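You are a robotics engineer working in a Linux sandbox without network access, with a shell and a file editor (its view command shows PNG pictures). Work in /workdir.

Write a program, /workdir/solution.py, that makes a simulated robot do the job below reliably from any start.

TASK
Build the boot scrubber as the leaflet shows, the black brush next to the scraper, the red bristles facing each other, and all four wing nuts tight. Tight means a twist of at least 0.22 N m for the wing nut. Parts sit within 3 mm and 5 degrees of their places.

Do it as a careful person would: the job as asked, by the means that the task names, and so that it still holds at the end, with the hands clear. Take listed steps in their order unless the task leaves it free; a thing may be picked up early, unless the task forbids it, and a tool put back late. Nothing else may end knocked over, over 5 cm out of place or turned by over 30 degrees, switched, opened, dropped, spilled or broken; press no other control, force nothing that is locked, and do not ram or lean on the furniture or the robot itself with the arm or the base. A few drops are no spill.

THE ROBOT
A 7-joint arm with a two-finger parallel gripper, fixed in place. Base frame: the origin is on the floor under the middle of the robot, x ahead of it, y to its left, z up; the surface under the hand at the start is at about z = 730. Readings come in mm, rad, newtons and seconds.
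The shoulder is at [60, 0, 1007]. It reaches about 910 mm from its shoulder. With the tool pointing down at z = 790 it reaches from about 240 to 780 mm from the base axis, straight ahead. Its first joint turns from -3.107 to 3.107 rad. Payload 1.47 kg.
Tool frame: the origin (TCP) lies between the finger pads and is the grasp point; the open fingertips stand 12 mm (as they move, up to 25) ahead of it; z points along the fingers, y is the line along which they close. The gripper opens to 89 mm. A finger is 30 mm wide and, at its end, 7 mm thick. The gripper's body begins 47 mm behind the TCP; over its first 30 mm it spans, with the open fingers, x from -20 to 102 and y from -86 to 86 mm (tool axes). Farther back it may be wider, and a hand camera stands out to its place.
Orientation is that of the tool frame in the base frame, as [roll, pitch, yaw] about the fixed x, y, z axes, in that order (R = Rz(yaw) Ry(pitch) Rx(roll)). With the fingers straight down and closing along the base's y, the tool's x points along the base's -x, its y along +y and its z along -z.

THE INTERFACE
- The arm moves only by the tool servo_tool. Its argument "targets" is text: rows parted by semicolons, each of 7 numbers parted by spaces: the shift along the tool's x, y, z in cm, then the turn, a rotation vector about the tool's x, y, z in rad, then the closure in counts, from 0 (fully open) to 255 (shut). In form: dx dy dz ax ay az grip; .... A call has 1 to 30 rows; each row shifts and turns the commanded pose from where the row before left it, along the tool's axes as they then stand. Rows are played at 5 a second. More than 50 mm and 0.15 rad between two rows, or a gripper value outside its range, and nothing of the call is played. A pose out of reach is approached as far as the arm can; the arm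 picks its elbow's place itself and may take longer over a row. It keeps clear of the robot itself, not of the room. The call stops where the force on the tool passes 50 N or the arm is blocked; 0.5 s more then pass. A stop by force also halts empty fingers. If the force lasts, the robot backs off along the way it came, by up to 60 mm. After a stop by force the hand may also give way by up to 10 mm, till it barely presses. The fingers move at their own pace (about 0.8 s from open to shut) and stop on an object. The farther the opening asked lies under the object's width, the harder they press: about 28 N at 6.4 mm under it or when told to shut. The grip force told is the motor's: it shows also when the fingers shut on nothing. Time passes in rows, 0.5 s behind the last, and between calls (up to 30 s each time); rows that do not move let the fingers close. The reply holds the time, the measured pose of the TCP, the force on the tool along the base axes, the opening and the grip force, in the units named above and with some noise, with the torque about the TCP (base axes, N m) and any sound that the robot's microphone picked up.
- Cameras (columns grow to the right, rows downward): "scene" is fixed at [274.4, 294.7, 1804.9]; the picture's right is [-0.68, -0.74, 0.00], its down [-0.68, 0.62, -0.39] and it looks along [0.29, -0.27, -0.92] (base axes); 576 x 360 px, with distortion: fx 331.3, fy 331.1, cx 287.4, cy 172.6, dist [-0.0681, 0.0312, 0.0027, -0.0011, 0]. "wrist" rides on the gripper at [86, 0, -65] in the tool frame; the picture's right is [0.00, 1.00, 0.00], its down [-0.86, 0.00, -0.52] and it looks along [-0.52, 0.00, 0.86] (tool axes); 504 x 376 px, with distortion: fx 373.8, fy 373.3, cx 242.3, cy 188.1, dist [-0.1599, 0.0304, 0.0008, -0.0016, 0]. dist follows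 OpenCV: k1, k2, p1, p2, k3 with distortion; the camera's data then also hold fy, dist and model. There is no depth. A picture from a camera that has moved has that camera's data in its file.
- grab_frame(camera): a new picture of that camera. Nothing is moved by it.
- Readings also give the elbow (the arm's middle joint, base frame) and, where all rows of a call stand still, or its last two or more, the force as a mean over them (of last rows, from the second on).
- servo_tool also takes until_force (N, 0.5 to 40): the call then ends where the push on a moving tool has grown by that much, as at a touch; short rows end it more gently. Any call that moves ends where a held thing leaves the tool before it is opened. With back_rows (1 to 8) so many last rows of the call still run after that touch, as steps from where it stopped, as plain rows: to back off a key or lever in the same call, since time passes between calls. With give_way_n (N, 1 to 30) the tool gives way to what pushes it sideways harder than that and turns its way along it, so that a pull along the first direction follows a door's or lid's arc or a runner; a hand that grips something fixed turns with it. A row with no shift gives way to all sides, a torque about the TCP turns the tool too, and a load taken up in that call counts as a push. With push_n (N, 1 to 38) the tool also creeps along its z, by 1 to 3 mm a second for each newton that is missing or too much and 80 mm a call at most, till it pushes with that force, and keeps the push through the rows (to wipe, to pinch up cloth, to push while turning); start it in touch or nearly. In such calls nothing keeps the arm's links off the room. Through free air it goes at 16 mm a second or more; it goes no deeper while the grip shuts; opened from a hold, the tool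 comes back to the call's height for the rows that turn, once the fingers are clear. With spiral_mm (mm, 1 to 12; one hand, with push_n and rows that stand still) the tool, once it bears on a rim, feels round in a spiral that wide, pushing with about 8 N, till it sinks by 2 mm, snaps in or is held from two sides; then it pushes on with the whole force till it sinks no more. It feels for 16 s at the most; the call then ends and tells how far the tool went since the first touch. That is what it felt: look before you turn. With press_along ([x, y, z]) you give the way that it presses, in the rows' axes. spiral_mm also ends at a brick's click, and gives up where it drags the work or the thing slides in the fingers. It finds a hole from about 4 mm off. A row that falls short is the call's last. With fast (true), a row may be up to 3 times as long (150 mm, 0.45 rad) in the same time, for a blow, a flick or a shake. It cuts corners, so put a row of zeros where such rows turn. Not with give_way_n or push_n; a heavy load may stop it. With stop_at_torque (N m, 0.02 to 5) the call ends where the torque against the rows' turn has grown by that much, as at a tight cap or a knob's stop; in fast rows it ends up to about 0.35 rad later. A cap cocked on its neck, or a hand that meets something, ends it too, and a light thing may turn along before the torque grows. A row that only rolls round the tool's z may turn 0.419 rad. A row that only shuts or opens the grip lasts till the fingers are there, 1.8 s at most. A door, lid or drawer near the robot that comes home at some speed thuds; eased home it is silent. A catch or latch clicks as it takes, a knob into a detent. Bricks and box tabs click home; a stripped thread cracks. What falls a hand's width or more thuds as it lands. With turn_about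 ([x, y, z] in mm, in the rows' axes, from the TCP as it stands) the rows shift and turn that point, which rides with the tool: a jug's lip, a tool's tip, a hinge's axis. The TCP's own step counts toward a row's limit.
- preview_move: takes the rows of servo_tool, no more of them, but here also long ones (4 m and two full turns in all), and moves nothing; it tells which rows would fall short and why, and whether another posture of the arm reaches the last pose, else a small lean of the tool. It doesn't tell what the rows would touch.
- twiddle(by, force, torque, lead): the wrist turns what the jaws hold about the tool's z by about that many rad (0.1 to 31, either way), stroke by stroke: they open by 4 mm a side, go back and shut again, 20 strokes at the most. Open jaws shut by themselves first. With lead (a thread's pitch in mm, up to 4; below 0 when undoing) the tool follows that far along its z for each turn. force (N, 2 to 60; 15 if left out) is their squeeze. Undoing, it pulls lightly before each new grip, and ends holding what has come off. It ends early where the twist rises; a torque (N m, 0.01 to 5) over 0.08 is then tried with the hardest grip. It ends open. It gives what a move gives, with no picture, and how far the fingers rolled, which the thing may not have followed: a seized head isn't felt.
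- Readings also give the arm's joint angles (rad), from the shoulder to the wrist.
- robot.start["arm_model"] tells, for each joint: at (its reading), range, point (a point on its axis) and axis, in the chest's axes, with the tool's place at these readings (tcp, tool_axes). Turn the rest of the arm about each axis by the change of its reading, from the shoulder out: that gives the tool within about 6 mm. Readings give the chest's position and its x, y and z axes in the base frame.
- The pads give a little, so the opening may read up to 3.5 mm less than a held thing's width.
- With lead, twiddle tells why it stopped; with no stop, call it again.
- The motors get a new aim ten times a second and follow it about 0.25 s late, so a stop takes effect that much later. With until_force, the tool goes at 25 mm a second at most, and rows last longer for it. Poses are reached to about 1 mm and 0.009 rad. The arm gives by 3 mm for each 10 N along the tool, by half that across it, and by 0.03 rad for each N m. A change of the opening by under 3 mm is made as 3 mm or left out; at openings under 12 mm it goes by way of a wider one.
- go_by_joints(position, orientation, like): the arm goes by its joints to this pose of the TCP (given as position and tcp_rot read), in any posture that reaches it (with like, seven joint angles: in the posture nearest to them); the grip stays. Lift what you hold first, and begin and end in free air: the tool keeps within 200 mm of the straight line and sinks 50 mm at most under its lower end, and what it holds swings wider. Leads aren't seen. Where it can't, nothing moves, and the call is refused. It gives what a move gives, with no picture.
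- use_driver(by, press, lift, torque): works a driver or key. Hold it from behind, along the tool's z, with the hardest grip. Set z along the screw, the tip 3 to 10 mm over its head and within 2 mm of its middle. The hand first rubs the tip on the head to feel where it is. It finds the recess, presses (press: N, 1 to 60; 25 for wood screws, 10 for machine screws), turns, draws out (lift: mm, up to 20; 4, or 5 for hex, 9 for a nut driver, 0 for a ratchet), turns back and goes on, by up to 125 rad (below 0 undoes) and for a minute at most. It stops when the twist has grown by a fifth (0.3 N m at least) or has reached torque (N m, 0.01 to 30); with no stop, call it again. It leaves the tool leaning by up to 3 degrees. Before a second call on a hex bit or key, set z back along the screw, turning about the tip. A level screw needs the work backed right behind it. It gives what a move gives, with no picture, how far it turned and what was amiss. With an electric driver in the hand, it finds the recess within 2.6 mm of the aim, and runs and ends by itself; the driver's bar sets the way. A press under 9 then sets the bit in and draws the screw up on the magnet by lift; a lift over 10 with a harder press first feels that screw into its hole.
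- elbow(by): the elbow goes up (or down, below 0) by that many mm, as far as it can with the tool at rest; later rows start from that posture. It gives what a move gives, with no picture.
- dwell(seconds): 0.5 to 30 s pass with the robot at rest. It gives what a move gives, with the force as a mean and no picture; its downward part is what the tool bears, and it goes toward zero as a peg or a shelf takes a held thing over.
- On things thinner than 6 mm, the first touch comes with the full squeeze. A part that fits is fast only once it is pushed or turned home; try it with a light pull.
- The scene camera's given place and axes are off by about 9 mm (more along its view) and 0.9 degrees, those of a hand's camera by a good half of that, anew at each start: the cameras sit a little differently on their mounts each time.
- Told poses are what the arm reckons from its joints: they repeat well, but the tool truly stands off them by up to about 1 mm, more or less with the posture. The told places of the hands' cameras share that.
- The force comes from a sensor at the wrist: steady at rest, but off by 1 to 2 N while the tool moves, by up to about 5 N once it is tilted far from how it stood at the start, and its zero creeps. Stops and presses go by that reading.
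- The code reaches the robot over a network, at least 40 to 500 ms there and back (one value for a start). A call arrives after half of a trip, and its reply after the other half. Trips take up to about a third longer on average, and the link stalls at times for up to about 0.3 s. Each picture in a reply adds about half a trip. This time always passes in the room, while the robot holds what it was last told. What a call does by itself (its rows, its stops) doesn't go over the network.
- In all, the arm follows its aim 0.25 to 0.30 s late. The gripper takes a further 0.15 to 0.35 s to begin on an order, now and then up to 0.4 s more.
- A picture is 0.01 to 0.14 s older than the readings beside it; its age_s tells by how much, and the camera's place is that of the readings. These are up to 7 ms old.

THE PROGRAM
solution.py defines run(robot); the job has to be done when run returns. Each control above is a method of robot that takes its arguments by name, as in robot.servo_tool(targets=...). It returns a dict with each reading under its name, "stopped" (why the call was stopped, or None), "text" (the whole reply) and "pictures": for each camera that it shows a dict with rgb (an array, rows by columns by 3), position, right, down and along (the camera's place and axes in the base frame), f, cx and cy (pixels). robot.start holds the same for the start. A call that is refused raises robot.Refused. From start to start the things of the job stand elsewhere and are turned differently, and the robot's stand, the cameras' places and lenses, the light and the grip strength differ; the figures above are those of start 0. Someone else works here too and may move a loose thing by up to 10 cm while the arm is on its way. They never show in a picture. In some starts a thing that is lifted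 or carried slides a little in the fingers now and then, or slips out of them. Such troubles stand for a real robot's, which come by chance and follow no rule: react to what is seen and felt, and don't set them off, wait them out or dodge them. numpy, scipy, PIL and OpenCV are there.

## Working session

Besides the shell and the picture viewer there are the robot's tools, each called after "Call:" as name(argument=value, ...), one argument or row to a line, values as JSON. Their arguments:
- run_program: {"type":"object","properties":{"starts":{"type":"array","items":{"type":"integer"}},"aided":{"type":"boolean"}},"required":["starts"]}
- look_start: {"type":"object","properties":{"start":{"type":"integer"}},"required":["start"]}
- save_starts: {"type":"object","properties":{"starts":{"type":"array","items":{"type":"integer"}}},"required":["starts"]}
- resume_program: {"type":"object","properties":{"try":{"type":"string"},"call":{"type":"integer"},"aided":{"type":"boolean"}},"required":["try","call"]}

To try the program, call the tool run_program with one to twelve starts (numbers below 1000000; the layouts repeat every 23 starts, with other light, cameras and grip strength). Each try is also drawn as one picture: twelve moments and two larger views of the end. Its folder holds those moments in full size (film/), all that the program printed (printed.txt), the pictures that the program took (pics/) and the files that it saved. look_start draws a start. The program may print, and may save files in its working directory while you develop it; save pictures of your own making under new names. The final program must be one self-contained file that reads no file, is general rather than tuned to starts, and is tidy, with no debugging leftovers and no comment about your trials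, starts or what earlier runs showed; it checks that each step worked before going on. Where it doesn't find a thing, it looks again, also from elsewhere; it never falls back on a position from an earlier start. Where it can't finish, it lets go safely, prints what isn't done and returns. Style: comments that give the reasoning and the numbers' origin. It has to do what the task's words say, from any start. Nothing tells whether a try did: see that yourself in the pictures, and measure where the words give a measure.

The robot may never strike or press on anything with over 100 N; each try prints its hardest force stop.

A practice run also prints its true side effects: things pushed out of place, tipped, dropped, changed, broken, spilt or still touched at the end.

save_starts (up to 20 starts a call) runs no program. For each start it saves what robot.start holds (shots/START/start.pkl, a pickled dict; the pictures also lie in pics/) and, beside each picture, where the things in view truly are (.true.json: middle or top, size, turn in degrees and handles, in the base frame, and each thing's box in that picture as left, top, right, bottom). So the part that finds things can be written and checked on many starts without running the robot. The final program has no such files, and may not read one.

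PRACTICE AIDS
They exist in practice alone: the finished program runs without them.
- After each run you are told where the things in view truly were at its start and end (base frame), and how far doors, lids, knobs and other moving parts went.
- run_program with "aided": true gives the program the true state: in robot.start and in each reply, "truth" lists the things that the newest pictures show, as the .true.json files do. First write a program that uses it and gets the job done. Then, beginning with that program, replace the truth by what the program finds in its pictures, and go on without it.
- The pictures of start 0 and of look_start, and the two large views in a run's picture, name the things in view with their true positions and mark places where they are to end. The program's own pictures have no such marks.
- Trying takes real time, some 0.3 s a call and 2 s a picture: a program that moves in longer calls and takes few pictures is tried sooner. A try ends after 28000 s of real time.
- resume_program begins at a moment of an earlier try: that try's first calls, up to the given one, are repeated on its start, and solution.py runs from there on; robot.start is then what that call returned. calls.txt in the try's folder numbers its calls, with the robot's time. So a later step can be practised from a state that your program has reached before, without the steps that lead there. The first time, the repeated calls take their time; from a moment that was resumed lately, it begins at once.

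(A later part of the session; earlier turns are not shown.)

```bash
cd /workdir/dev; cat p7_job.py
```

```text
# ----------------------------------------------------------------------------------------
# The job
# ----------------------------------------------------------------------------------------
PITCH = 1.25    # M8
TIGHT = 0.36    # N m: well over the 0.22 asked for, whatever the sensor's noise of about 0.02
# A nut is turned like a key: the fingers stand 13 mm apart round its wings, clear of the 8 mm stud, so the
# wings have 0.35 rad of play each way. Opened to 47 mm the fingers pass round the wings' 39.
KEY_SLOT, KEY_PLAY, KEY_FREE = 13.0, 0.35, 47.0
# The fingertips' height over a nut's foot: for turning it, and for pinching its wings above the stud's end.
KEY_HEIGHT, PINCH_HEIGHT = 12.5, STUD_TOP - NUT_SEAT + 1.6
# The leaflet's steps: the kind of part, and its seats in the base's frame.
STEPS = [
    (BROWN, [shift(x) @ turn(Z, 90) for x in POCKETS_X[:0:-1]]),
    (BLACK, [shift(POCKETS_X[0]) @ turn(Z, 90)]),
    (SCRAPER, [shift(SLOT_X) @ turn(Z, 90)]),
    (TUBE, [shift(x, y) for x, y in STUDS]),
    (SIDE, [shift(12, y, BRUSH_SEAT) @ turn(Z, 180 if y > 0 else 0) for y in STUDS_Y]),
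    (STRIP, [shift(12, y, STRIP_SEAT) for y in STUDS_Y]),
    (NUT, [shift(x, y, THREAD_START) for x, y in STUDS]),
]
# The height of each long part in its middle, where it is pressed home.
TOPS = {BROWN: BRISTLE_TOP, BLACK: BRISTLE_TOP, SCRAPER: 44.0, SIDE: 34.0, STRIP: 3.0}
# A hole takes its stud from about 1 mm off, and the arm is true to about as much; so these aims are tried in turn.
AIMS = [(0, 0), (-1.2, 0), (1.2, 0), (0, -1.2), (0, 1.2), (-1.2, -1.2), (1.2, 1.2), (-1.2, 1.2), (1.2, -1.2), (-2.4, 0), (2.4, 0)]
HAND_CORNERS = np.vstack([solid.corners for solid in GRIPPER_BODY] + [box((-15, 15), (-52, 52), (0, 24)).corners])


class Hand:
    """Moving about over the kit, and looking at it."""

    def __init__(self, robot):
        self.arm = Arm(robot)
        self.kinematics = self.arm.kinematics
        # Over the tallest thing, a nut on its stud (101 mm), with 12 mm to spare.
        self.safe_height = ROUGH_PLATE_HEIGHT + 113
        self.bench_middle = 0.0
        # What is in the fingers, its pose in the tool frame, its width there, and the pose it was taken from.
        self.part = self.held = self.width = self.origin = None

    def lowest(self, tool):
        points = HAND_CORNERS if self.part is None else np.vstack([HAND_CORNERS, carry(self.held, self.part.kind.corners)])
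        return carry(tool, points)[:, 2].min()

    def raised(self, tool, height):
        """The pose from which all of the hand and its load is above `height`, drawn in as far as the reach needs."""
        return self.kinematics.drawn_in(shift(z=max(0, height - self.lowest(tool))) @ tool)

    def rise(self, height=None):
        goal = self.raised(self.arm.target, height or self.safe_height)
        if goal[2, 3] > self.arm.target[2, 3] + 1:
            self.arm.move(goal)

    def is_clear(self, joints):
        """Whether hand and wrist are above everything on the bench, and not beyond its free stretch."""
        tool, points, _ = self.kinematics.forward(joints)
        aside = abs(np.r_[carry(tool, HAND_CORNERS)[:, 1], points[5:, 1]] - self.bench_middle).max()
        return min(self.lowest(tool), points[5:, 2].min() - WRIST_RADIUS) > self.safe_height - 6 and aside < HALF_BENCH + 15

    def get_ready(self):
        """From any posture, bring the elbow up and the hand well over everything."""
        ready = shift(480, 0, self.safe_height + 140) @ pointing(0)
        self.rise(self.safe_height + 80)
        self.arm.swing_to(ready, self.kinematics.solve(ready))

    def cross_to(self, goal):
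        """Up, and over everything to above the goal."""
        posture = self.kinematics.solve(goal)
        if posture is None:
            raise Trouble("the place is out of reach")
        if not self.swing_over(goal, posture):
            self.get_ready()
            if not self.swing_over(goal, posture):
                raise Trouble("no clear way was found")

    def swing_over(self, goal, posture):
        """Take the lowest way that is clear all along; False if there is none."""
        arm, solve = self.arm, self.kinematics.solve
        for extra in (0, 20, 45, 80, 130):
            start, end = (self.raised(T, self.safe_height + extra) for T in (arm.target, goal))
            first, last = solve(start, arm.joints), solve(end, posture)
            first = arm.joints if first is None else first
            if last is None or not all(map(self.is_clear, np.linspace(first, last, 16))):
                continue
            self.rise(self.safe_height + extra)
            if abs(last - first).max() < 0.3 and not arm.adrift:
                arm.move(end)
                return True
            # A long swing that is refused may still be made in parts.
            if arm.swing_to(end, last) or all(arm.swing_to(self.kinematics.forward(joints)[0], joints)
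                                              for joints in np.linspace(first, last, 4)[1:]):
                return True
            arm.adrift = False
        return False

    def picture(self):
        view = self.arm.picture()
        if self.part is not None:
            view.load = [(solid, view.tool @ self.held) for solid in self.part.kind.solids]
        return view

    def bearing(self, point):
        return np.degrees(np.arctan2(point[1], point[0] - self.kinematics.shoulder[0]))

    def look_at(self, point, distance, turned=0, tilts=(25, 31, 15, 40, 5)):
        """A picture with the point in its middle; `turned` is the camera's bearing, from pointing away from the robot."""
        for more, aside, tilt in itertools.product((0, 30, 60), (turned, turned / 2, 0, 35, -35), tilts):
            tool = pointing(self.bearing(point) + aside, tilt)
            tool = placed(tool, point - carry(tool @ self.arm.mount, (distance + more) * Z))
            joints = self.kinematics.solve(tool) if self.lowest(tool) > self.safe_height - 4 else None
            if joints is not None and self.is_clear(joints):
                self.cross_to(tool)
                return self.picture()
        return None

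    def look_round(self, point, distance, bearings, opening=FULLY_OPEN, **options):
        self.arm.set_opening(opening if self.part is None else 0)
        views = [view for view in (self.look_at(point, distance, turned, **options) for turned in bearings) if view]
        if not views:
            raise Trouble("the camera cannot be brought there")
        return views


class Job(Hand):
    """The leaflet's steps, each with its checks and its ways of starting over."""

    def __init__(self, robot):
        super().__init__(robot)
        LOG['arm'] = self.arm  #DEV
        self.scene, self.base_in_doubt = None, False
        self.intended, self.failed = [], []    # the tool's pose in the grasp that is under way, and in those that went wrong

    # -- Finding the base and the parts --

    def find_base(self):
        arm = self.arm
        self.get_ready()
        for x, y in ((640, 0), (640, 220), (640, -220), (480, 0), (480, 250), (480, -250)):
            views = self.look_round(np.array([x, y, ROUGH_PLATE_HEIGHT]), 370, (0,), tilts=(31, 20, 40))
            arm.balance = colour_balance(views[0])
            views[0].set_balance(arm.balance)
            for base in plates_in(views[0])[:2]:
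                # From several sides and with several openings, so that camera and base can be told apart.
                for turned, opening in ((100, 40), (-100, FULLY_OPEN), (-30, 15)):
                    views += self.look_round(base[:3, 3], 290, (turned,), opening, tilts=(10, 20, 31))
                fingers = [finger_bodies(view.tool, view.opening) for view in views]
                _, base = calibrate(views, base)
                # The studs stand off the plate's middle, and so tell which way round it is.
                turns = [placed(turn(Z, heading(base) + yaw), base[:3, 3]) for yaw in (0, 90, 180, 270)]
                arm.mount, base = calibrate(views, max(turns, key=lambda T: contrast([STUD_ENDS], T, views, fingers)[0]))
                value, _ = contrast([PLATE_OUTLINE], base, views, fingers)
                log('base', base[:3, 3], heading(base), value, 'mount', six(step_between(STATED_MOUNT, arm.mount)))  #DEV
                if value > 0.65:
                    self.scene, self.safe_height, self.bench_middle = Scene(base), base[2, 3] + 113, base[1, 3]
                    pickle.dump((arm.mount, arm.balance, base), open('calibration.pkl', 'wb'))  #DEV
                    return views
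        raise Trouble("the base was not found")

    def check_base(self):
        """After a bump, see where the base is. True if it has moved."""
        before = self.scene.base
        if self.base_in_doubt:
            self.scene.follow_base(self.look_round(self.scene.base[:3, 3], 330, (0, 80, -80)))
            log('   base checked', self.scene.base_rating[0], six(self.scene.base_rating[1]))  #DEV
            self.base_in_doubt = False
        return self.scene.base is not before

    def take_in(self, views, least=CONVINCING):
        self.scene.forget_what_has_gone(views)
        known = list(self.scene.parts)  #DEV
        self.scene.search(views, least)
        for p in self.scene.parts:  #DEV
            if p not in known: log('   found', desc(p), p.value, true_of(p, views[-1]))  #DEV
        note(views[-1], self.scene.parts)  #DEV

    def look_over(self, x, y, distance=340, turned=0):
        """A picture of a place given in the board's frame."""
        self.arm.set_opening(FULLY_OPEN)
        return self.look_at(carry(self.scene.board, (x, y, BOARD_TOP)), distance, turned, tilts=(31, 40, 20, 10, 0))

    def survey(self, earlier):
        views = [self.look_over(x, y) for x, y in ((50, 280), (-170, 280), (-170, -280), (50, -280))]
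        self.take_in(earlier + [view for view in views if view])

    def search_for(self, kind):
        """Look round where it was last seen, then all over the table, and again from other sides."""
        grid = [(x, y) for y in (-280, 0, 280, 430, -430) for x in (50, -150, -300)]
        last = self.scene.last_seen.get(kind)
        if last is not None:
            last = carry(inverse(self.scene.board), last)[:2]
            grid = [last] + sorted(grid, key=lambda spot: np.linalg.norm(spot - last))
        earlier = []
        for turned, least in ((0, CONVINCING), (70, 0.6), (-70, STILL_THERE)):
            for x, y in grid:
                view = self.look_over(x, y, 300, turned)
                if view:
                    earlier = earlier[-1:] + [view]
                    self.take_in(earlier, least)
                if self.scene.loose(kind):
                    return
        raise GiveUp(f"no loose {kind.name} was found")

    # -- Taking a part --

    def close_in(self, part, seats):
        """Bring the open fingers over a part, look at it from there, and return the plan that still holds."""
        arm, scene, views = self.arm, self.scene, []
        if part.kind.small or part.tries > 1:
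            views = self.look_round(part.middle, 245, ((0,), (60, -60), (-100, 0), (100, 0))[(part.tries - 1) % 4])
        elif part.kind in (BROWN, BLACK):    # from straight above only one ragged end shows, so first look broadside
            views = self.look_round(part.middle, 245, ((heading(part.T) - self.bearing(part.middle)) % 180 - 90,))
        for _ in range(5):
            if views:
                if not scene.confirm(part, views[-2:]):
                    log('   not confirmed', views[-1].n, desc(part), part.value, true_of(part, views[-1])); note(views[-1], [part])  #DEV
                    scene.forget(part)
                    self.take_in(views[-1:])
                    raise Trouble("it is not where it was")
                log('   seen', views[-1].n, desc(part), part.value, true_of(part, views[-1]))  #DEV
                self.take_in(views[-1:])
            plan = Planner(scene, self.kinematics, part, arm.target, self.failed).plan(seats)
            if plan is None:
                raise Trouble("the hand cannot get at it")
            if isinstance(plan, Shove):
                if len(views) > 1:
                    return plan
                views += self.look_round(part.middle, 245, (60,))
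                continue
            grasp = plan.grasp
            self.intended = [grasp.tool]
            above = self.raised(grasp.tool, carry(part.T, part.kind.corners)[:, 2].max() + 15)
            arm.set_opening(grasp.opening)
            off = step_between(arm.target, above)
            if views and np.linalg.norm(off[:3]) < 15 and np.linalg.norm(off[3:]) < 0.4:
                if np.linalg.norm(off * (1, 1, 0, 30, 30, 30)) > 3:
                    arm.move(above)
                log('   plan', 'final' if plan.final else 'stage', attitude(grasp.tool), 'w', grasp.width, grasp.opening, 'cost', grasp.cost, 'grounded' * grasp.grounded, 'rough' * grasp.rough, '->', plan.goal[:3, 3], attitude(plan.goal @ inverse(part.T) @ grasp.tool))  #DEV
                return plan
            self.cross_to(above)
            arm.move(above)
            views.append(self.picture())
        raise Trouble("its pose would not settle")

    def descend(self, tool, opening):
        arm = self.arm
        if abs(arm.opening - opening) > 3:
            arm.grip(opening)
        if arm.feel(tool, 6, 5) and arm.tool[2, 3] > tool[2, 3] + 3:
            raise Trouble("the fingers met something")

    def push(self, part, shove):
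        arm = self.arm
        log('   shove', attitude(shove.tool), shove.tool[:3, 3], shove.way)  #DEV
        arm.set_opening(0)
        self.cross_to(shove.tool)
        arm.move(self.raised(shove.tool, carry(part.T, part.kind.corners)[:, 2].max() + 15))
        self.descend(shove.tool, 0)
        arm.feel(pose(shove.way) @ shove.tool, 7, 2.5)
        log('     pushed', (arm.tool - shove.tool)[:3, 3], arm.force, arm.stopped)  #DEV
        part.T = shove.result
        arm.move(pose(-8 * unit(shove.way)) @ arm.target)
        self.rise()

    def close_on(self, width, tolerance):
        self.arm.grip(0)
        if self.arm.opening < 1.5 or abs(self.arm.opening - width) > tolerance:
            raise Trouble(f"the fingers closed to {self.arm.opening:.1f} mm")

    def take(self, part, grasp):
        arm = self.arm
        self.descend(shift(z=5 if grasp.grounded else 0) @ grasp.tool, grasp.opening)
        if grasp.grounded:
            arm.feel(shift(z=-5) @ grasp.tool, 3)
        self.close_on(grasp.width, 20 if grasp.rough else 2 if grasp.width < 5 else 3.5)
        log('   grip', arm.opening, 'off', six(step_between(grasp.tool, arm.tool))[:3], 'f', arm.force)  #DEV
        # Closing centres the part between the pads; in the other two directions it stays where it was.
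        held = as_held(part, grasp.tool)
        held[:3, 3] -= step_between(grasp.tool, arm.tool)[:3] * (1, 0, 1)
        self.part, self.held, self.width, self.origin = part, held, arm.opening, part.T
< truncated lines 279-369 >
...m = self.arm
        level = placed(arm.target, (*arm.target[:2, 3], height))
        # A firm push on one shoulder would pivot a side brush in the fingers and wedge it, so the touch is light.
        for aim in 0.6 * np.array(AIMS):    # it passes from about 0.6 mm off
            arm.feel(shift(*aim, 4) @ level, 6, 4)
            arm.feel(shift(*aim, -5) @ level, 3)
            log('   shoulder', aim, arm.tool[2, 3] - height, 'f', arm.force, 't', arm.torque * 100, 'stopped' * bool(arm.stopped))  #DEV
            if arm.tool[2, 3] < height - 3.5:
                return

    def build_in(self, goal):
        """Lower the held part into a seat, and return its pose there."""
        arm, scene, kind, as_taken = self.arm, self.scene, self.part.kind, self.held
        seat, way = inverse(scene.base) @ goal, scene.base[2, 3] + ENTRY[kind] - carry(goal, kind.corners)[:, 2].min()
        aims = iter(AIMS)
        for count in range(len(AIMS) if kind in (SIDE, STRIP) else 5):
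            if self.check_base():
                aims = iter(AIMS)
            goal, planner = scene.base @ seat, Planner(scene, self.kinematics, self.part, arm.target)
            self.cross_to(shift(z=way) @ goal @ inverse(self.held))
            view = self.picture()
            in_doubt = not self.measure_in_hand(view) and (count > 3 or self.has_turned())
            if in_doubt or not planner.can_build_in(self.held, self.width, goal, spare=0):
                break
            if count == 0 and scene.base_has_moved(view):
                log('   base has moved')  #DEV
                self.base_in_doubt = True
                continue
            seated = shift(*next(aims)) @ goal @ inverse(self.held)
            arm.move(shift(z=way + 15) @ seated)
            if self.enter(seated, way):
                if kind in (TUBE, SIDE):
                    self.pass_shoulder(seated[2, 3] + way - STUD_TOP + SHOULDER)
                # A slide in the fingers is not always seen rightly, so the hand feels on as far as it would have without.
                depth = min(T[2, 3] + planner.drop(T, self.width) for T in (seated, goal @ inverse(as_taken)))
                if arm.tool[2, 3] > depth + 2:
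                    arm.feel(shift(z=depth + 1 - arm.target[2, 3]) @ arm.target, 14, 4)
                log('   lowered', (arm.tool - seated)[:3, 3], 'drop', depth - seated[2, 3], 'f', arm.force, 'stopped' * bool(arm.stopped))  #DEV
                return goal
        self.base_in_doubt = True
        raise Trouble("it would not go in")

    def press_on(self, point, top, force):
        """Press with shut fingers from the height `top` down to a point; returns how far above it they were stopped."""
        arm = self.arm
        self.rise(top + 14)
        tool = arm.target
        tip = np.r_[carry(tool, fingertip(0) * Z)[:2], finger_points(tool, 0)[:, 2].min()]
        tool = self.raised(pose(point - tip) @ tool, 0)
        arm.rows([0] + arm.steps_to(shift(z=top - point[2] + 10) @ tool, 30))
        if arm.opening > 3:
            raise Trouble("the fingers closed on something")
        arm.feel(shift(z=-12) @ tool, force, 2.5)
        return arm.tool[2, 3] - tool[2, 3]

    def is_seated(self, part, goal):
        """Whether a part that was let go sits in its place: a long one is pressed home and felt, a tube is looked at."""
        kind = part.kind
        if kind is TUBE:
            self.rise()
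            for turned in (0, 70, -70):
                view = self.look_at(carry(goal, kind.middle), 230, turned) if turned else self.picture()
                blockers = view and self.scene.blockers(kind, goal, [view], part)
                T = view and fit(kind.features, goal, [view], blockers, FLAT / (8, 8, 1, 1, 1, 8), pose(goal[:3, 3]), (2, 0.6))
                log('   seated?', view and (view.n, contrast(kind.features, T, [view], blockers), (T - goal)[:3, 3]))  #DEV
                if view and contrast(kind.features, T, [view], blockers)[0] > 0.4 and np.linalg.norm((T - goal)[:3, 3]) < 3:
                    return True
            return False
        # A part on two studs may have wedged askew, high on them; a firm press on its higher end frees it.
        top = max(carry(T, kind.corners)[:, 2].max() for T in (part.T, goal))
        for along in (0, 40, -40, 0) if kind in (SIDE, STRIP) else (0,):
            excess = self.press_on(carry(goal, (along, 0, TOPS[kind])), top, 18 if along else 10)
            log('   pressed', along, excess, 'f', self.arm.force)  #DEV
            if excess < -2:
                return False
            if along == 0 and excess < 3:    # the arm gives by 1 mm of these
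                return True
        return False

    # -- Turning the nuts --

    def key_pose(self, tool, nut, height):
        """The pose nearest to `tool` with the fingertips so high on a nut, as upright over it as the reach allows."""
        tips = nut.T[:3, 3] + height * Z
        away = unit((tips - self.kinematics.shoulder) * (1, 1, 0))
        for lean in np.radians(np.arange(0, 12, 0.5)):
            rotation = rotation_of(swing(tool[:3, 2], unit(away * np.tan(lean) - Z))) @ tool[:3, :3]
            key = pose(tips, rotation) @ shift(z=-fingertip(KEY_SLOT))
            if self.kinematics.stretch(key) < STRETCH - 2:
                break
        return key

    def steps_to_key(self, nut, height):
        return self.arm.steps_to(self.key_pose(self.arm.target, nut, height), 5, eased=False)

    def tighten(self, nut, idle_force, idle_torque):
        """Pinch the wings and turn on in small steps. True once the twist, measured at rest, is enough."""
        arm = self.arm

        def twist():
            return (idle_torque - arm.torque) @ arm.tool[:3, 2]

        # Fingers that pinch the stud instead would feel its friction as a twist, so they are set higher then.
        for higher in (0, 1, 2):
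            arm.rows([KEY_SLOT] * bool(higher) + self.steps_to_key(nut, PINCH_HEIGHT + higher) + [0, STILL])
            log('     pinch', higher, arm.joints[6], twist(), 'w', arm.opening, arm.squeeze)  #DEV
            if arm.opening < 6 or twist() >= TIGHT:
                break
        else:
            return False
        while twist() < TIGHT and arm.opening > 1.5 and arm.joints[6] < 2.85:
            arm.rows(rolling(0.12 if twist() < 0.22 else 0.06) + [STILL] * 2)
            log('     twist', arm.joints[6], twist(), 'w', arm.opening, arm.squeeze, 'f', arm.force)  #DEV
            if np.linalg.norm((arm.force - idle_force)[:2]) > 9:    # it has only one wing, and would drag the base
                return False
        return twist() >= TIGHT and arm.opening > 1.5

    def turn_nut(self, nut, snug):
        """With the open fingers round a nut, turn it down in half turns till it is snug, and then tight."""
        arm, idle = self.arm, (self.arm.force, self.arm.torque)
        seat = self.scene.base[2, 3] + NUT_SEAT
        # The thread is 5.6 turns long. Each stroke ends at 1.6 rad of the last joint, which leaves 1.2 to tighten with.
        for _ in range(17):
            if snug:
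                if nut.T[2, 3] < seat + 4:    # the count of turns is rough
                    nut.T[2, 3] = seat
                nut.tight = self.tighten(nut, *idle)
                if nut.tight or arm.opening < 1.5:
                    break
            back = rolling(-np.pi - KEY_PLAY) if arm.joints[6] > 1.0 else []
            arm.rows([KEY_FREE if back else KEY_SLOT] + self.steps_to_key(nut, KEY_HEIGHT) + back + [KEY_SLOT])
            start = arm.joints[6]
            snug = not arm.rows(rolling(1.6 - start), stop_at_torque=0.1)
            log('     stroke', start, arm.joints[6], 'z', nut.T[2, 3] - seat, 'f', arm.force, 'tz', arm.torque[2] * 100, 'w', arm.opening, 'stopped' * snug)  #DEV
            nut.T[2, 3] = max(seat, nut.T[2, 3] - PITCH * max(0, arm.joints[6] - start - KEY_PLAY) / (2 * np.pi))
            if snug:
                arm.rows(rolling(-0.25))    # the fingers come square to the wings
        log('   tight' if nut.tight else '   NOT TIGHT', 'z', nut.T[2, 3] - seat)  #DEV
        nut.T = placed(turn(Z, heading(arm.tool)), nut.T[:3, 3])
        nut.run_down = nut.tight
        arm.grip(KEY_FREE)
        if not nut.tight:
            self.base_in_doubt = True
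            raise Trouble("the nut did not get tight")

    def revisit(self, nut):
        """Look at a nut on its stud, and go on turning it from where it is."""
        arm, scene = self.arm, self.scene
        self.check_base()
        views = []
        for turned in (0, 80, -80):
            views += self.look_round(nut.middle, 215, (turned,))
            if scene.follow_nut(nut, views):
                break
        else:
            scene.forget(nut)
            raise Trouble("the nut is not on its stud")
        log('   nut seen', views[-1].n, desc(nut), nut.value, 'z', nut.T[2, 3] - scene.base[2, 3] - NUT_SEAT, true_of(nut, views[-1]))  #DEV
        snug = nut.run_down or nut.T[2, 3] < scene.base[2, 3] + NUT_SEAT + 4
        if snug:
            nut.T[2, 3] = scene.base[2, 3] + NUT_SEAT
        keys = [self.key_pose(pointing(heading(nut.T) + half), nut, PINCH_HEIGHT if snug else KEY_HEIGHT) for half in (0, 180)]
        key = min(keys, key=lambda T: abs((heading(T) - self.bearing(T[:3, 3]) + 150) % 360 - 180))
        arm.set_opening(KEY_FREE)
        self.cross_to(key)
        self.descend(key, KEY_FREE)
        self.turn_nut(nut, snug)

    # -- The steps in their order --

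    def attempt(self, kind, seats):
        """One go at bringing a part nearer to being built in."""
        scene = self.scene
        if scene.slack_nuts():
            return self.revisit(scene.slack_nuts()[0])
        self.check_base()
        seats = self.empty(kind, seats)
        if not scene.loose(kind):
            self.search_for(kind)
        # What stands goes first, and what is near the robot before what lies behind it.
        part = min(scene.loose(kind), key=lambda p: (p.tries, lean_of(p) > 35, np.linalg.norm(p.middle[:2])))
        log('fetch', desc(part), 'call', LOG['call'])  #DEV
        part.tries += 1
        plan = self.close_in(part, seats)
        if isinstance(plan, Shove):
            return self.push(part, plan)
        self.take(part, plan.grasp)
        goal = plan.goal
        if not plan.final:
            self.put_down(goal)
            part.tries = 0
            if part.kind is not FLAT_SCRAPER:
                return
            self.scoop_up(part)
            goal = next(Planner(scene, self.kinematics, part, self.arm.target).ways_in(self.held, self.width, seats), seats[0])
        goal = self.build_in(goal)
        self.let_go()
        if kind is not NUT and not self.is_seated(part, goal):
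            self.base_in_doubt = True
            raise Trouble("it does not sit in its place")
        part.T, part.built_in = goal, True
        if kind is NUT:
            self.turn_nut(part, snug=False)

    def empty(self, kind, seats):
        filled = [part.middle for part in self.scene.parts if part.kind is kind and part.built_in]
        seats = [self.scene.base @ seat for seat in seats]
        return [seat for seat in seats if all(np.linalg.norm((carry(seat, kind.middle) - middle)[:2]) > 20 for middle in filled)]

    def lay_aside(self):
        """Put the held part down on a free spot, or else back. The scraper only stands where it came from."""
        part = self.part
        self.rise()
        part.T = self.arm.tool @ self.held
        planner = Planner(self.scene, self.kinematics, part, self.arm.target)
        spots = [] if part.kind is SCRAPER else planner.free_spots()
        goals = (goal for leans in planner.leans(False) for goal in planner.ways_down(self.held, self.width, spots, leans))
        self.put_down(next(goals, self.origin))

    def recover(self):
        """Free the hand after a step has gone wrong."""
        arm = self.arm
        for _ in range(3):
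            try:
                if self.part is not None:
                    arm.grip(0)
                    if arm.opening > 1.5:
                        return self.lay_aside()
                    self.part.T = arm.tool @ self.held
                    self.scene.forget(self.part)
                    self.part = None
                if arm.closure == 255:
                    arm.grip(arm.opening + RELEASE)
                return self.rise()
            except Trouble as trouble:
                log('TROUBLE in recover', trouble)  #DEV
                arm.rows(arm.steps_to(shift(z=15) @ arm.target, 10))
        if self.part is not None:
            arm.feel(shift(z=-200) @ arm.target, 4, 4)
            self.let_go()

    def persist(self, is_done, action, tries, failure):
        """Repeat an action, clearing up after each mishap, till its aim is reached."""
        for _ in range(tries):
            if is_done():
                return
            if self.scene: checkpoint(self)  #DEV
            self.intended = []
            try:
                action()
            except (Trouble, ValueError) as trouble:    # a fit that has nothing to go by raises the latter
                log('TROUBLE', trouble, traceback.format_exc() * (not isinstance(trouble, Trouble)))  #DEV
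                self.failed += self.intended
                self.recover()
        if not is_done():
            raise GiveUp(failure)

    def carry_out(self, kind, seats):
        # A nut that lies on its head takes three goes when all is well; the rest are for mishaps.
        self.persist(lambda: not self.empty(kind, seats) and not self.scene.slack_nuts(), lambda: self.attempt(kind, seats),
                     12 * len(seats) + 5, f"a {kind.name} could not be built in")

    def build(self):
        self.persist(lambda: self.scene, lambda: self.survey(self.find_base()), 3, "the base was not found")
        for kind, seats in STEPS:
            self.carry_out(kind, seats)
        # Each nut is tried once more: its neighbour may have drawn the strip down since.
        for part in self.scene.parts:
            part.tight = False
        self.carry_out(*STEPS[-1])


def run(robot):
    robot = Spy(robot)  #DEV
    job = Job(robot)
    restore(job)  #DEV
    try:
        job.build()
        print("The boot scrubber is built, and its four wing nuts are tight.")
    except Exception as reason:    # whatever went wrong, what is held has to be put down
        log(traceback.format_exc())  #DEV
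        parts = job.scene.parts if job.scene else []
        built = [part.kind for part in parts if part.built_in and (part.tight or part.kind is not NUT)]
        left = [f"{kind.count - built.count(kind)} x {kind.name}" for kind, _ in STEPS if built.count(kind) < kind.count]
        print(f"Not finished: {reason}. Not built in: {', '.join(left) or 'nothing'}.")
    finally:  #DEV
        log('end', time.time() - LOG['t0'])  #DEV
    job.recover()
    job.arm.rows(job.arm.steps_to(job.raised(job.arm.target, job.safe_height + 60), 45))
```

```bash
cd /workdir/dev; sed -n 276,372p p7_job.py
```

```text
        held = as_held(part, grasp.tool)
        held[:3, 3] -= step_between(grasp.tool, arm.tool)[:3] * (1, 0, 1)
        self.part, self.held, self.width, self.origin = part, held, arm.opening, part.T

    def has_turned(self):
        """Whether the held part has gone into the fingers another way, so that they have closed further."""
        return self.arm.opening < self.width - min(4, self.width / 2)

    def measure_in_hand(self, view):
        """Follow a slide of the held part; False if the picture leaves its pose in doubt."""
        if self.arm.opening < 1.5:
            raise Trouble("it has slipped out")
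        held = None if self.has_turned() else pose_in_hand(self.part.kind, self.held, view)
        log_hand(self, view, held)  #DEV
        if held is not None:
            self.held = held
        return held is not None

    def let_go(self):
        self.part.T = self.arm.tool @ self.held
        self.arm.grip(self.arm.opening + RELEASE)
        self.part = None

    # -- Putting it down, or building it in --

    def put_down(self, goal):
        arm, part = self.arm, self.part
        self.cross_to(goal @ inverse(self.held))
        leeway = 22 if self.measure_in_hand(self.picture()) else 22 + part.kind.radius / 2    # it may hang lower than it did
        tool = goal @ inverse(self.held)
        arm.move(self.raised(shift(z=leeway) @ tool, 0))
        if not arm.feel(shift(z=4) @ tool, 4, 4):
            arm.feel(shift(z=-8) @ tool, 3)
        log('   put down dz', arm.tool[2, 3] - tool[2, 3], arm.stopped is not None)  #DEV
        self.let_go()
        if part.kind in FALLEN_BRUSHES:    # it leans on the lower finger, and topples as that is drawn out
            arm.move(arm.target @ shift(z=-40), 8)
            self.scene.forget(part)
        self.rise()
        if part.kind.small and lean_of(part) < 45:
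            part.T = (self.scene.resting_poses(part.kind, stood_up(part)) + [part.T])[0]

    def scoop_up(self, part):
        """Take the scraper by its faces from where it overhangs the brushes."""
        arm = self.arm
        self.scene.confirm(part, self.look_round(part.middle, 245, (0,)))
        log('   lies', desc(part), part.value)  #DEV
        way = part.kind is FLAT_SCRAPER and Planner(self.scene, self.kinematics, part, arm.target).scoop(part.T)
        if not way:
            raise Trouble("the hand cannot get under it")
        (behind, under, last), leaning = way
        arm.set_opening(SCOOP_OPENING)
        self.cross_to(behind)
        arm.move(self.raised(behind, part.T[2, 3] + 15))
        for tool in (behind, under):
            self.descend(tool, SCOOP_OPENING)
        arm.feel(last, 6, 3)
        self.close_on(4, 2)
        log('   scooped', arm.opening, 'f', arm.force)  #DEV
        part.kind, part.T = SCRAPER, leaning
        held = shift(z=6) @ inverse(last) @ leaning    # it slides down the finger by about so much as that lifts it
        self.part, self.held, self.width, self.origin = part, held, arm.opening, leaning

    def enter(self, seated, way):
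        """Lower the part from over its seat till it is guided. `seated` is the tool's pose at the end, `way` mm under that."""
        arm, kind = self.arm, self.part.kind
        mouth = shift(z=way) @ seated

        def is_in():    # told by the reading: far out, the arm gives by a millimetre a newton before a touch ends a move
            return arm.tool[2, 3] < mouth[2, 3] - 3.5

        if arm.feel(shift(z=3) @ mouth, 5, 5):
            log('   too high', arm.tool[2, 3] - mouth[2, 3], 'f', arm.force)  #DEV
            return False
        arm.feel(shift(z=-6.5) @ mouth, 3)
        if is_in():
            return True
        log('   touch at', arm.tool[2, 3] - mouth[2, 3], 'f', arm.force, 't', arm.torque * 100)  #DEV
        if kind in (SIDE, STRIP):    # pressed on one stud, these would pivot in the fingers
            return False
        # A graze on the edge gives way to a firmer push, or to a steady one; a true miss is felt out in a spiral.
        arm.feel(shift(z=-9) @ mouth, 7)
        log('   firmer', arm.tool[2, 3] - mouth[2, 3], 'f', arm.force, 'stopped' * bool(arm.stopped))  #DEV
        for search in ({}, {"spiral_mm": 4}):
            if not is_in():
                self.base_in_doubt |= bool(search)
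                arm.rows([STILL] * 6, push_n=8, press_along=(arm.tool[:3, :3].T @ -Z).round(4).tolist(), **search)
                log('   spiral to' if search else '   pushed to', (arm.tool - seated)[:3, 3], 'way', way, arm.stopped)  #DEV
        # Far off its aim, a small part has only slid down beside the stud.
        return is_in() and np.linalg.norm((arm.tool - seated)[:2, 3]) < (4.8 if kind.small else 8)

    def pass_shoulder(self, height):
        """Feel the part past the studs' shoulders, which it meets with the tool at this height."""
        arm = self.arm
        level = placed(arm.target, (*arm.target[:2, 3], height))
        # A firm push on one shoulder would pivot a side brush in the fingers and wedge it, so the touch is light.
        for aim in 0.6 * np.array(AIMS):    # it passes from about 0.6 mm off
```

```bash
cd /workdir/dev; cat p5_arm.py
```

```text
# ----------------------------------------------------------------------------------------
# The arm
# ----------------------------------------------------------------------------------------
STRETCH = 639.0    # shoulder to wrist; the elbow is straight, and locks, at about 645
MOST_FOLDED = 2.75    # rad at the elbow with the fingers pointing outward; beyond it the wrist nears the arm's own foot
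FULLY_OPEN = 89.0
STILL = np.zeros(6)


class Trouble(Exception):
    """A step did not work, and has to be begun anew."""


class GiveUp(Exception):
    """The job cannot be finished."""


def pointing(yaw, tilt=0.0):
    """Fingers down with the camera towards `yaw`, then tilted so that the camera rises."""
    return turn(Z, yaw) @ turn(Y, -tilt) @ turn(X, 180)


def rolling(angle):
    """Steps that roll the hand about its axis; a row may roll by 0.419 rad."""
    count = int(abs(angle) / 0.41) + 1
    return [np.r_[0, 0, 0, 0, 0, angle / count]] * count


class Kinematics:
    """The arm's own model, to tell beforehand which poses it can take, and in which posture."""

    def __init__(self, start):
        model, chest = start["arm_model"], pose(start["chest position"], np.array(start["chest axes"]).T)
        self.home, self.limits = np.array(model["at"]), np.array(model["range"])
        self.points, self.axes = carry(chest, model["point"]), unit(np.array(model["axis"]) @ chest[:3, :3].T)
        self.tool = chest @ pose(model["tcp"], rotation_of(vector_of(np.array(model["tool_axes"]).T)))
        self.shoulder = self.points[1]
        wrist = carry(inverse(self.tool), self.points[5])
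        self.hand_length, self.wrist_offset = -wrist[2], np.hypot(*wrist[:2])

    def forward(self, joints):
        """The tool's pose, and a point on each joint's axis with its direction."""
        T, points, axes = np.eye(4), [], []
        for point, axis, angle in zip(self.points, self.axes, joints - self.home):
            points.append(T[:3, :3] @ point + T[:3, 3])
            axes.append(T[:3, :3] @ axis)
            R = rotation_of(axis * angle)
            T = T @ pose(point - R @ point, R)
        return T @ self.tool, np.array(points), np.array(axes)

    def stretch(self, T):
        """An estimate of the distance from shoulder to wrist, which lies beside the tool's axis."""
        flange = carry(inverse(T), self.shoulder) + self.hand_length * Z
        return np.hypot(np.hypot(*flange[:2]) - self.wrist_offset, flange[2])

    def drawn_in(self, T):
        """The pose moved level towards the robot, as far as the reach needs."""
        inward = pose(2 * unit((self.shoulder - T[:3, 3]) * (1, 1, 0)))
        while self.stretch(T) > STRETCH - 9 and T[0, 3] > 300:
            T = inward @ T
        return T

    def solve(self, T, near=None, spare=0.0):
        """Joint angles for a pose with the elbow up, or None if it is not in reach with so many mm to spare."""
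        if self.stretch(T) > STRETCH - spare + 5:
            return None
        wrist = carry(T, -self.hand_length * Z) - self.shoulder
        azimuth = np.arctan2(wrist[1], wrist[0])
        roll = azimuth - np.arctan2(T[0, 1], -T[1, 1])
        joints = np.array([azimuth, 0.4, 0, 1.5, 0, 1, roll] if near is None else near, float)
        for _ in range(40):
            reached, points, axes = self.forward(joints)
            error = np.r_[(T[:3, 3] - reached[:3, 3]) / 300, vector_of(T[:3, :3] @ reached[:3, :3].T)]
            J = np.vstack([np.cross(axes, reached[:3, 3] - points).T / 300, axes.T, 0.03 * np.eye(7)[2]])
            step = np.linalg.solve(J.T @ J + 1e-4 * np.eye(7), J.T @ np.r_[error, -0.03 * joints[2]])
            if np.linalg.norm(step) < 2e-3:
                break
            joints += step * min(1, 0.4 / abs(step).max())
        if near is None:
            joints[6] = (joints[6] + np.pi) % (2 * np.pi) - np.pi
        margin = 0.08 + spare / 60
        inside = (joints > self.limits[:, 0] + margin).all() and (joints < self.limits[:, 1] - margin).all()
        stretched = np.linalg.norm(points[5] - self.shoulder) > STRETCH - spare or joints[3] < 0.5
        cramped = joints[3] > MOST_FOLDED - spare / 60 and T[:3, 2] @ unit(wrist * (1, 1, 0)) > 0.1
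        return joints if inside and not stretched and not cramped and np.linalg.norm(error) < 2e-3 else None


class Arm:
    """The robot's controls, in terms of the tool poses that go with the hand camera's pictures."""

    def __init__(self, robot):
        self.robot, self.kinematics = robot, Kinematics(robot.start)
        self.mount, self.balance = STATED_MOUNT, np.ones(3)
        # The readings stand off those poses by a millimetre or two, which every picture measures.
        self.offsets, self.closure = [np.zeros(3)], 0
        self.take(robot.start)
        # The commanded pose, and whether it had to be guessed from the reading since the last move by the joints.
        self.aim, self.adrift = self.reading, False

    def take(self, reply):
        self.reading = pose(reply["position"], Rotation.from_euler("xyz", reply["tcp_rot"]).as_matrix())
        self.joints, self.opening = np.array(reply["joint angles"]), reply["grip_width"]
        self.force, self.torque = np.array(reply["wrist_force"]), np.array(reply["wrist_torque"])
        self.stopped = reply["stopped"]
        self.clock, self.squeeze = reply["clock"], reply["gripper_force"]  #DEV

    @property
    def offset(self):
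        return pose(np.mean(self.offsets[-6:], 0))

    @property
    def tool(self):
        return self.offset @ self.reading

    @property
    def target(self):
        """The commanded pose; unlike the reading it is free of the joints' play."""
        return self.offset @ self.aim

    def picture(self):
        view = View(self.robot.grab_frame(camera="wrist")["pictures"]["wrist"], self.opening, self.mount, self.balance)
        self.offsets.append(view.tool[:3, 3] - self.reading[:3, 3])
        keep(view)  #DEV
        return view

    def rows(self, steps, **options):
        """Play steps: shifts and turns (mm and rad, in the tool's axes), or openings. True if they ran to their end."""
        for first in range(0, len(steps), 30):
            path, rows = [self.aim], []
            for step in steps[first:first + 30]:
                if np.isscalar(step):
                    self.set_opening(step)
                    step = STILL
                path += [nudged(path[-1], step * share) for share in (0.25, 0.5, 0.75, 1)]
                rows.append(" ".join(f"{value:.5f}" for value in (*step[:3] / 10, *step[3:])) + f" {self.closure}")
            self.take(self.robot.servo_tool(targets="; ".join(rows), **options))
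            if self.stopped:    # the commanded pose is then as far along the rows as the tool got
                self.aim = min(path, key=lambda T: np.linalg.norm(step_between(T, self.reading) * (1, 1, 1, 50, 50, 50)))
            else:
                self.aim = path[-1]
            if np.linalg.norm((self.aim - self.reading)[:3, 3]) > 2.5 and "push_n" not in options: log('     astray', (self.reading - self.aim)[:3, 3], self.force, len(rows), options, bool(self.stopped))  #DEV
            if self.adrift or "push_n" in options or np.linalg.norm((self.aim - self.reading)[:3, 3]) > 18:
                self.aim, self.adrift = self.reading, True
            if self.stopped:
                return False
        return True

    def steps_to(self, goal, pace, eased=True):
        """A straight way from the commanded pose, at most `pace` mm and 0.14 rad a row."""
        start = self.target
        way, twist = goal[:3, 3] - start[:3, 3], step_between(start, goal)[3:]
        count = int(max(np.linalg.norm(way) / pace, np.linalg.norm(twist) / 0.14) * (1.6 if eased else 1)) + 1
        shares = np.linspace(0, 1, count + 1)
        if eased:
            shares = (1 - np.cos(np.pi * shares)) / 2
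        path = [pose(start[:3, 3] + way * s, start[:3, :3] @ rotation_of(twist * s)) for s in shares]
        return [step_between(a, b) for a, b in zip(path, path[1:])]

    def move(self, goal, pace=45, **options):
        """Go straight to a pose where nothing should be in the way."""
        if not self.rows(self.steps_to(goal, pace, eased=not options), **options):
            raise Trouble(f"a move was stopped ({self.stopped})")

    def feel(self, goal, force, pace=1.0):
        """Go straight towards a pose; True if a touch ended the move."""
        return not self.rows(self.steps_to(goal, pace, eased=False), until_force=force)

    def swing_to(self, goal, joints):
        """Go to a pose by the joints; False if the robot finds no way there."""
        asked = inverse(self.offset) @ goal
        try:
            self.take(self.robot.go_by_joints(position=asked[:3, 3].tolist(), like=joints.tolist(),
                                              orientation=Rotation.from_matrix(asked[:3, :3]).as_euler("xyz").tolist()))
        except self.robot.Refused:
            log('   swing refused', goal[:3, 3], attitude(goal), self.joints.round(2).tolist(), joints.round(2).tolist())  #DEV
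            return False
        self.aim, self.adrift = self.reading if self.stopped else asked, bool(self.stopped)
        if self.stopped:
            raise Trouble(f"a move was stopped ({self.stopped})")
        return True

    def set_opening(self, millimetres):
        """The fingers take up this opening during the next move."""
        self.closure = int(np.clip(round(255 * (1 - millimetres / FULLY_OPEN)), 0, 255))

    def grip(self, millimetres):
        self.rows([millimetres])
```

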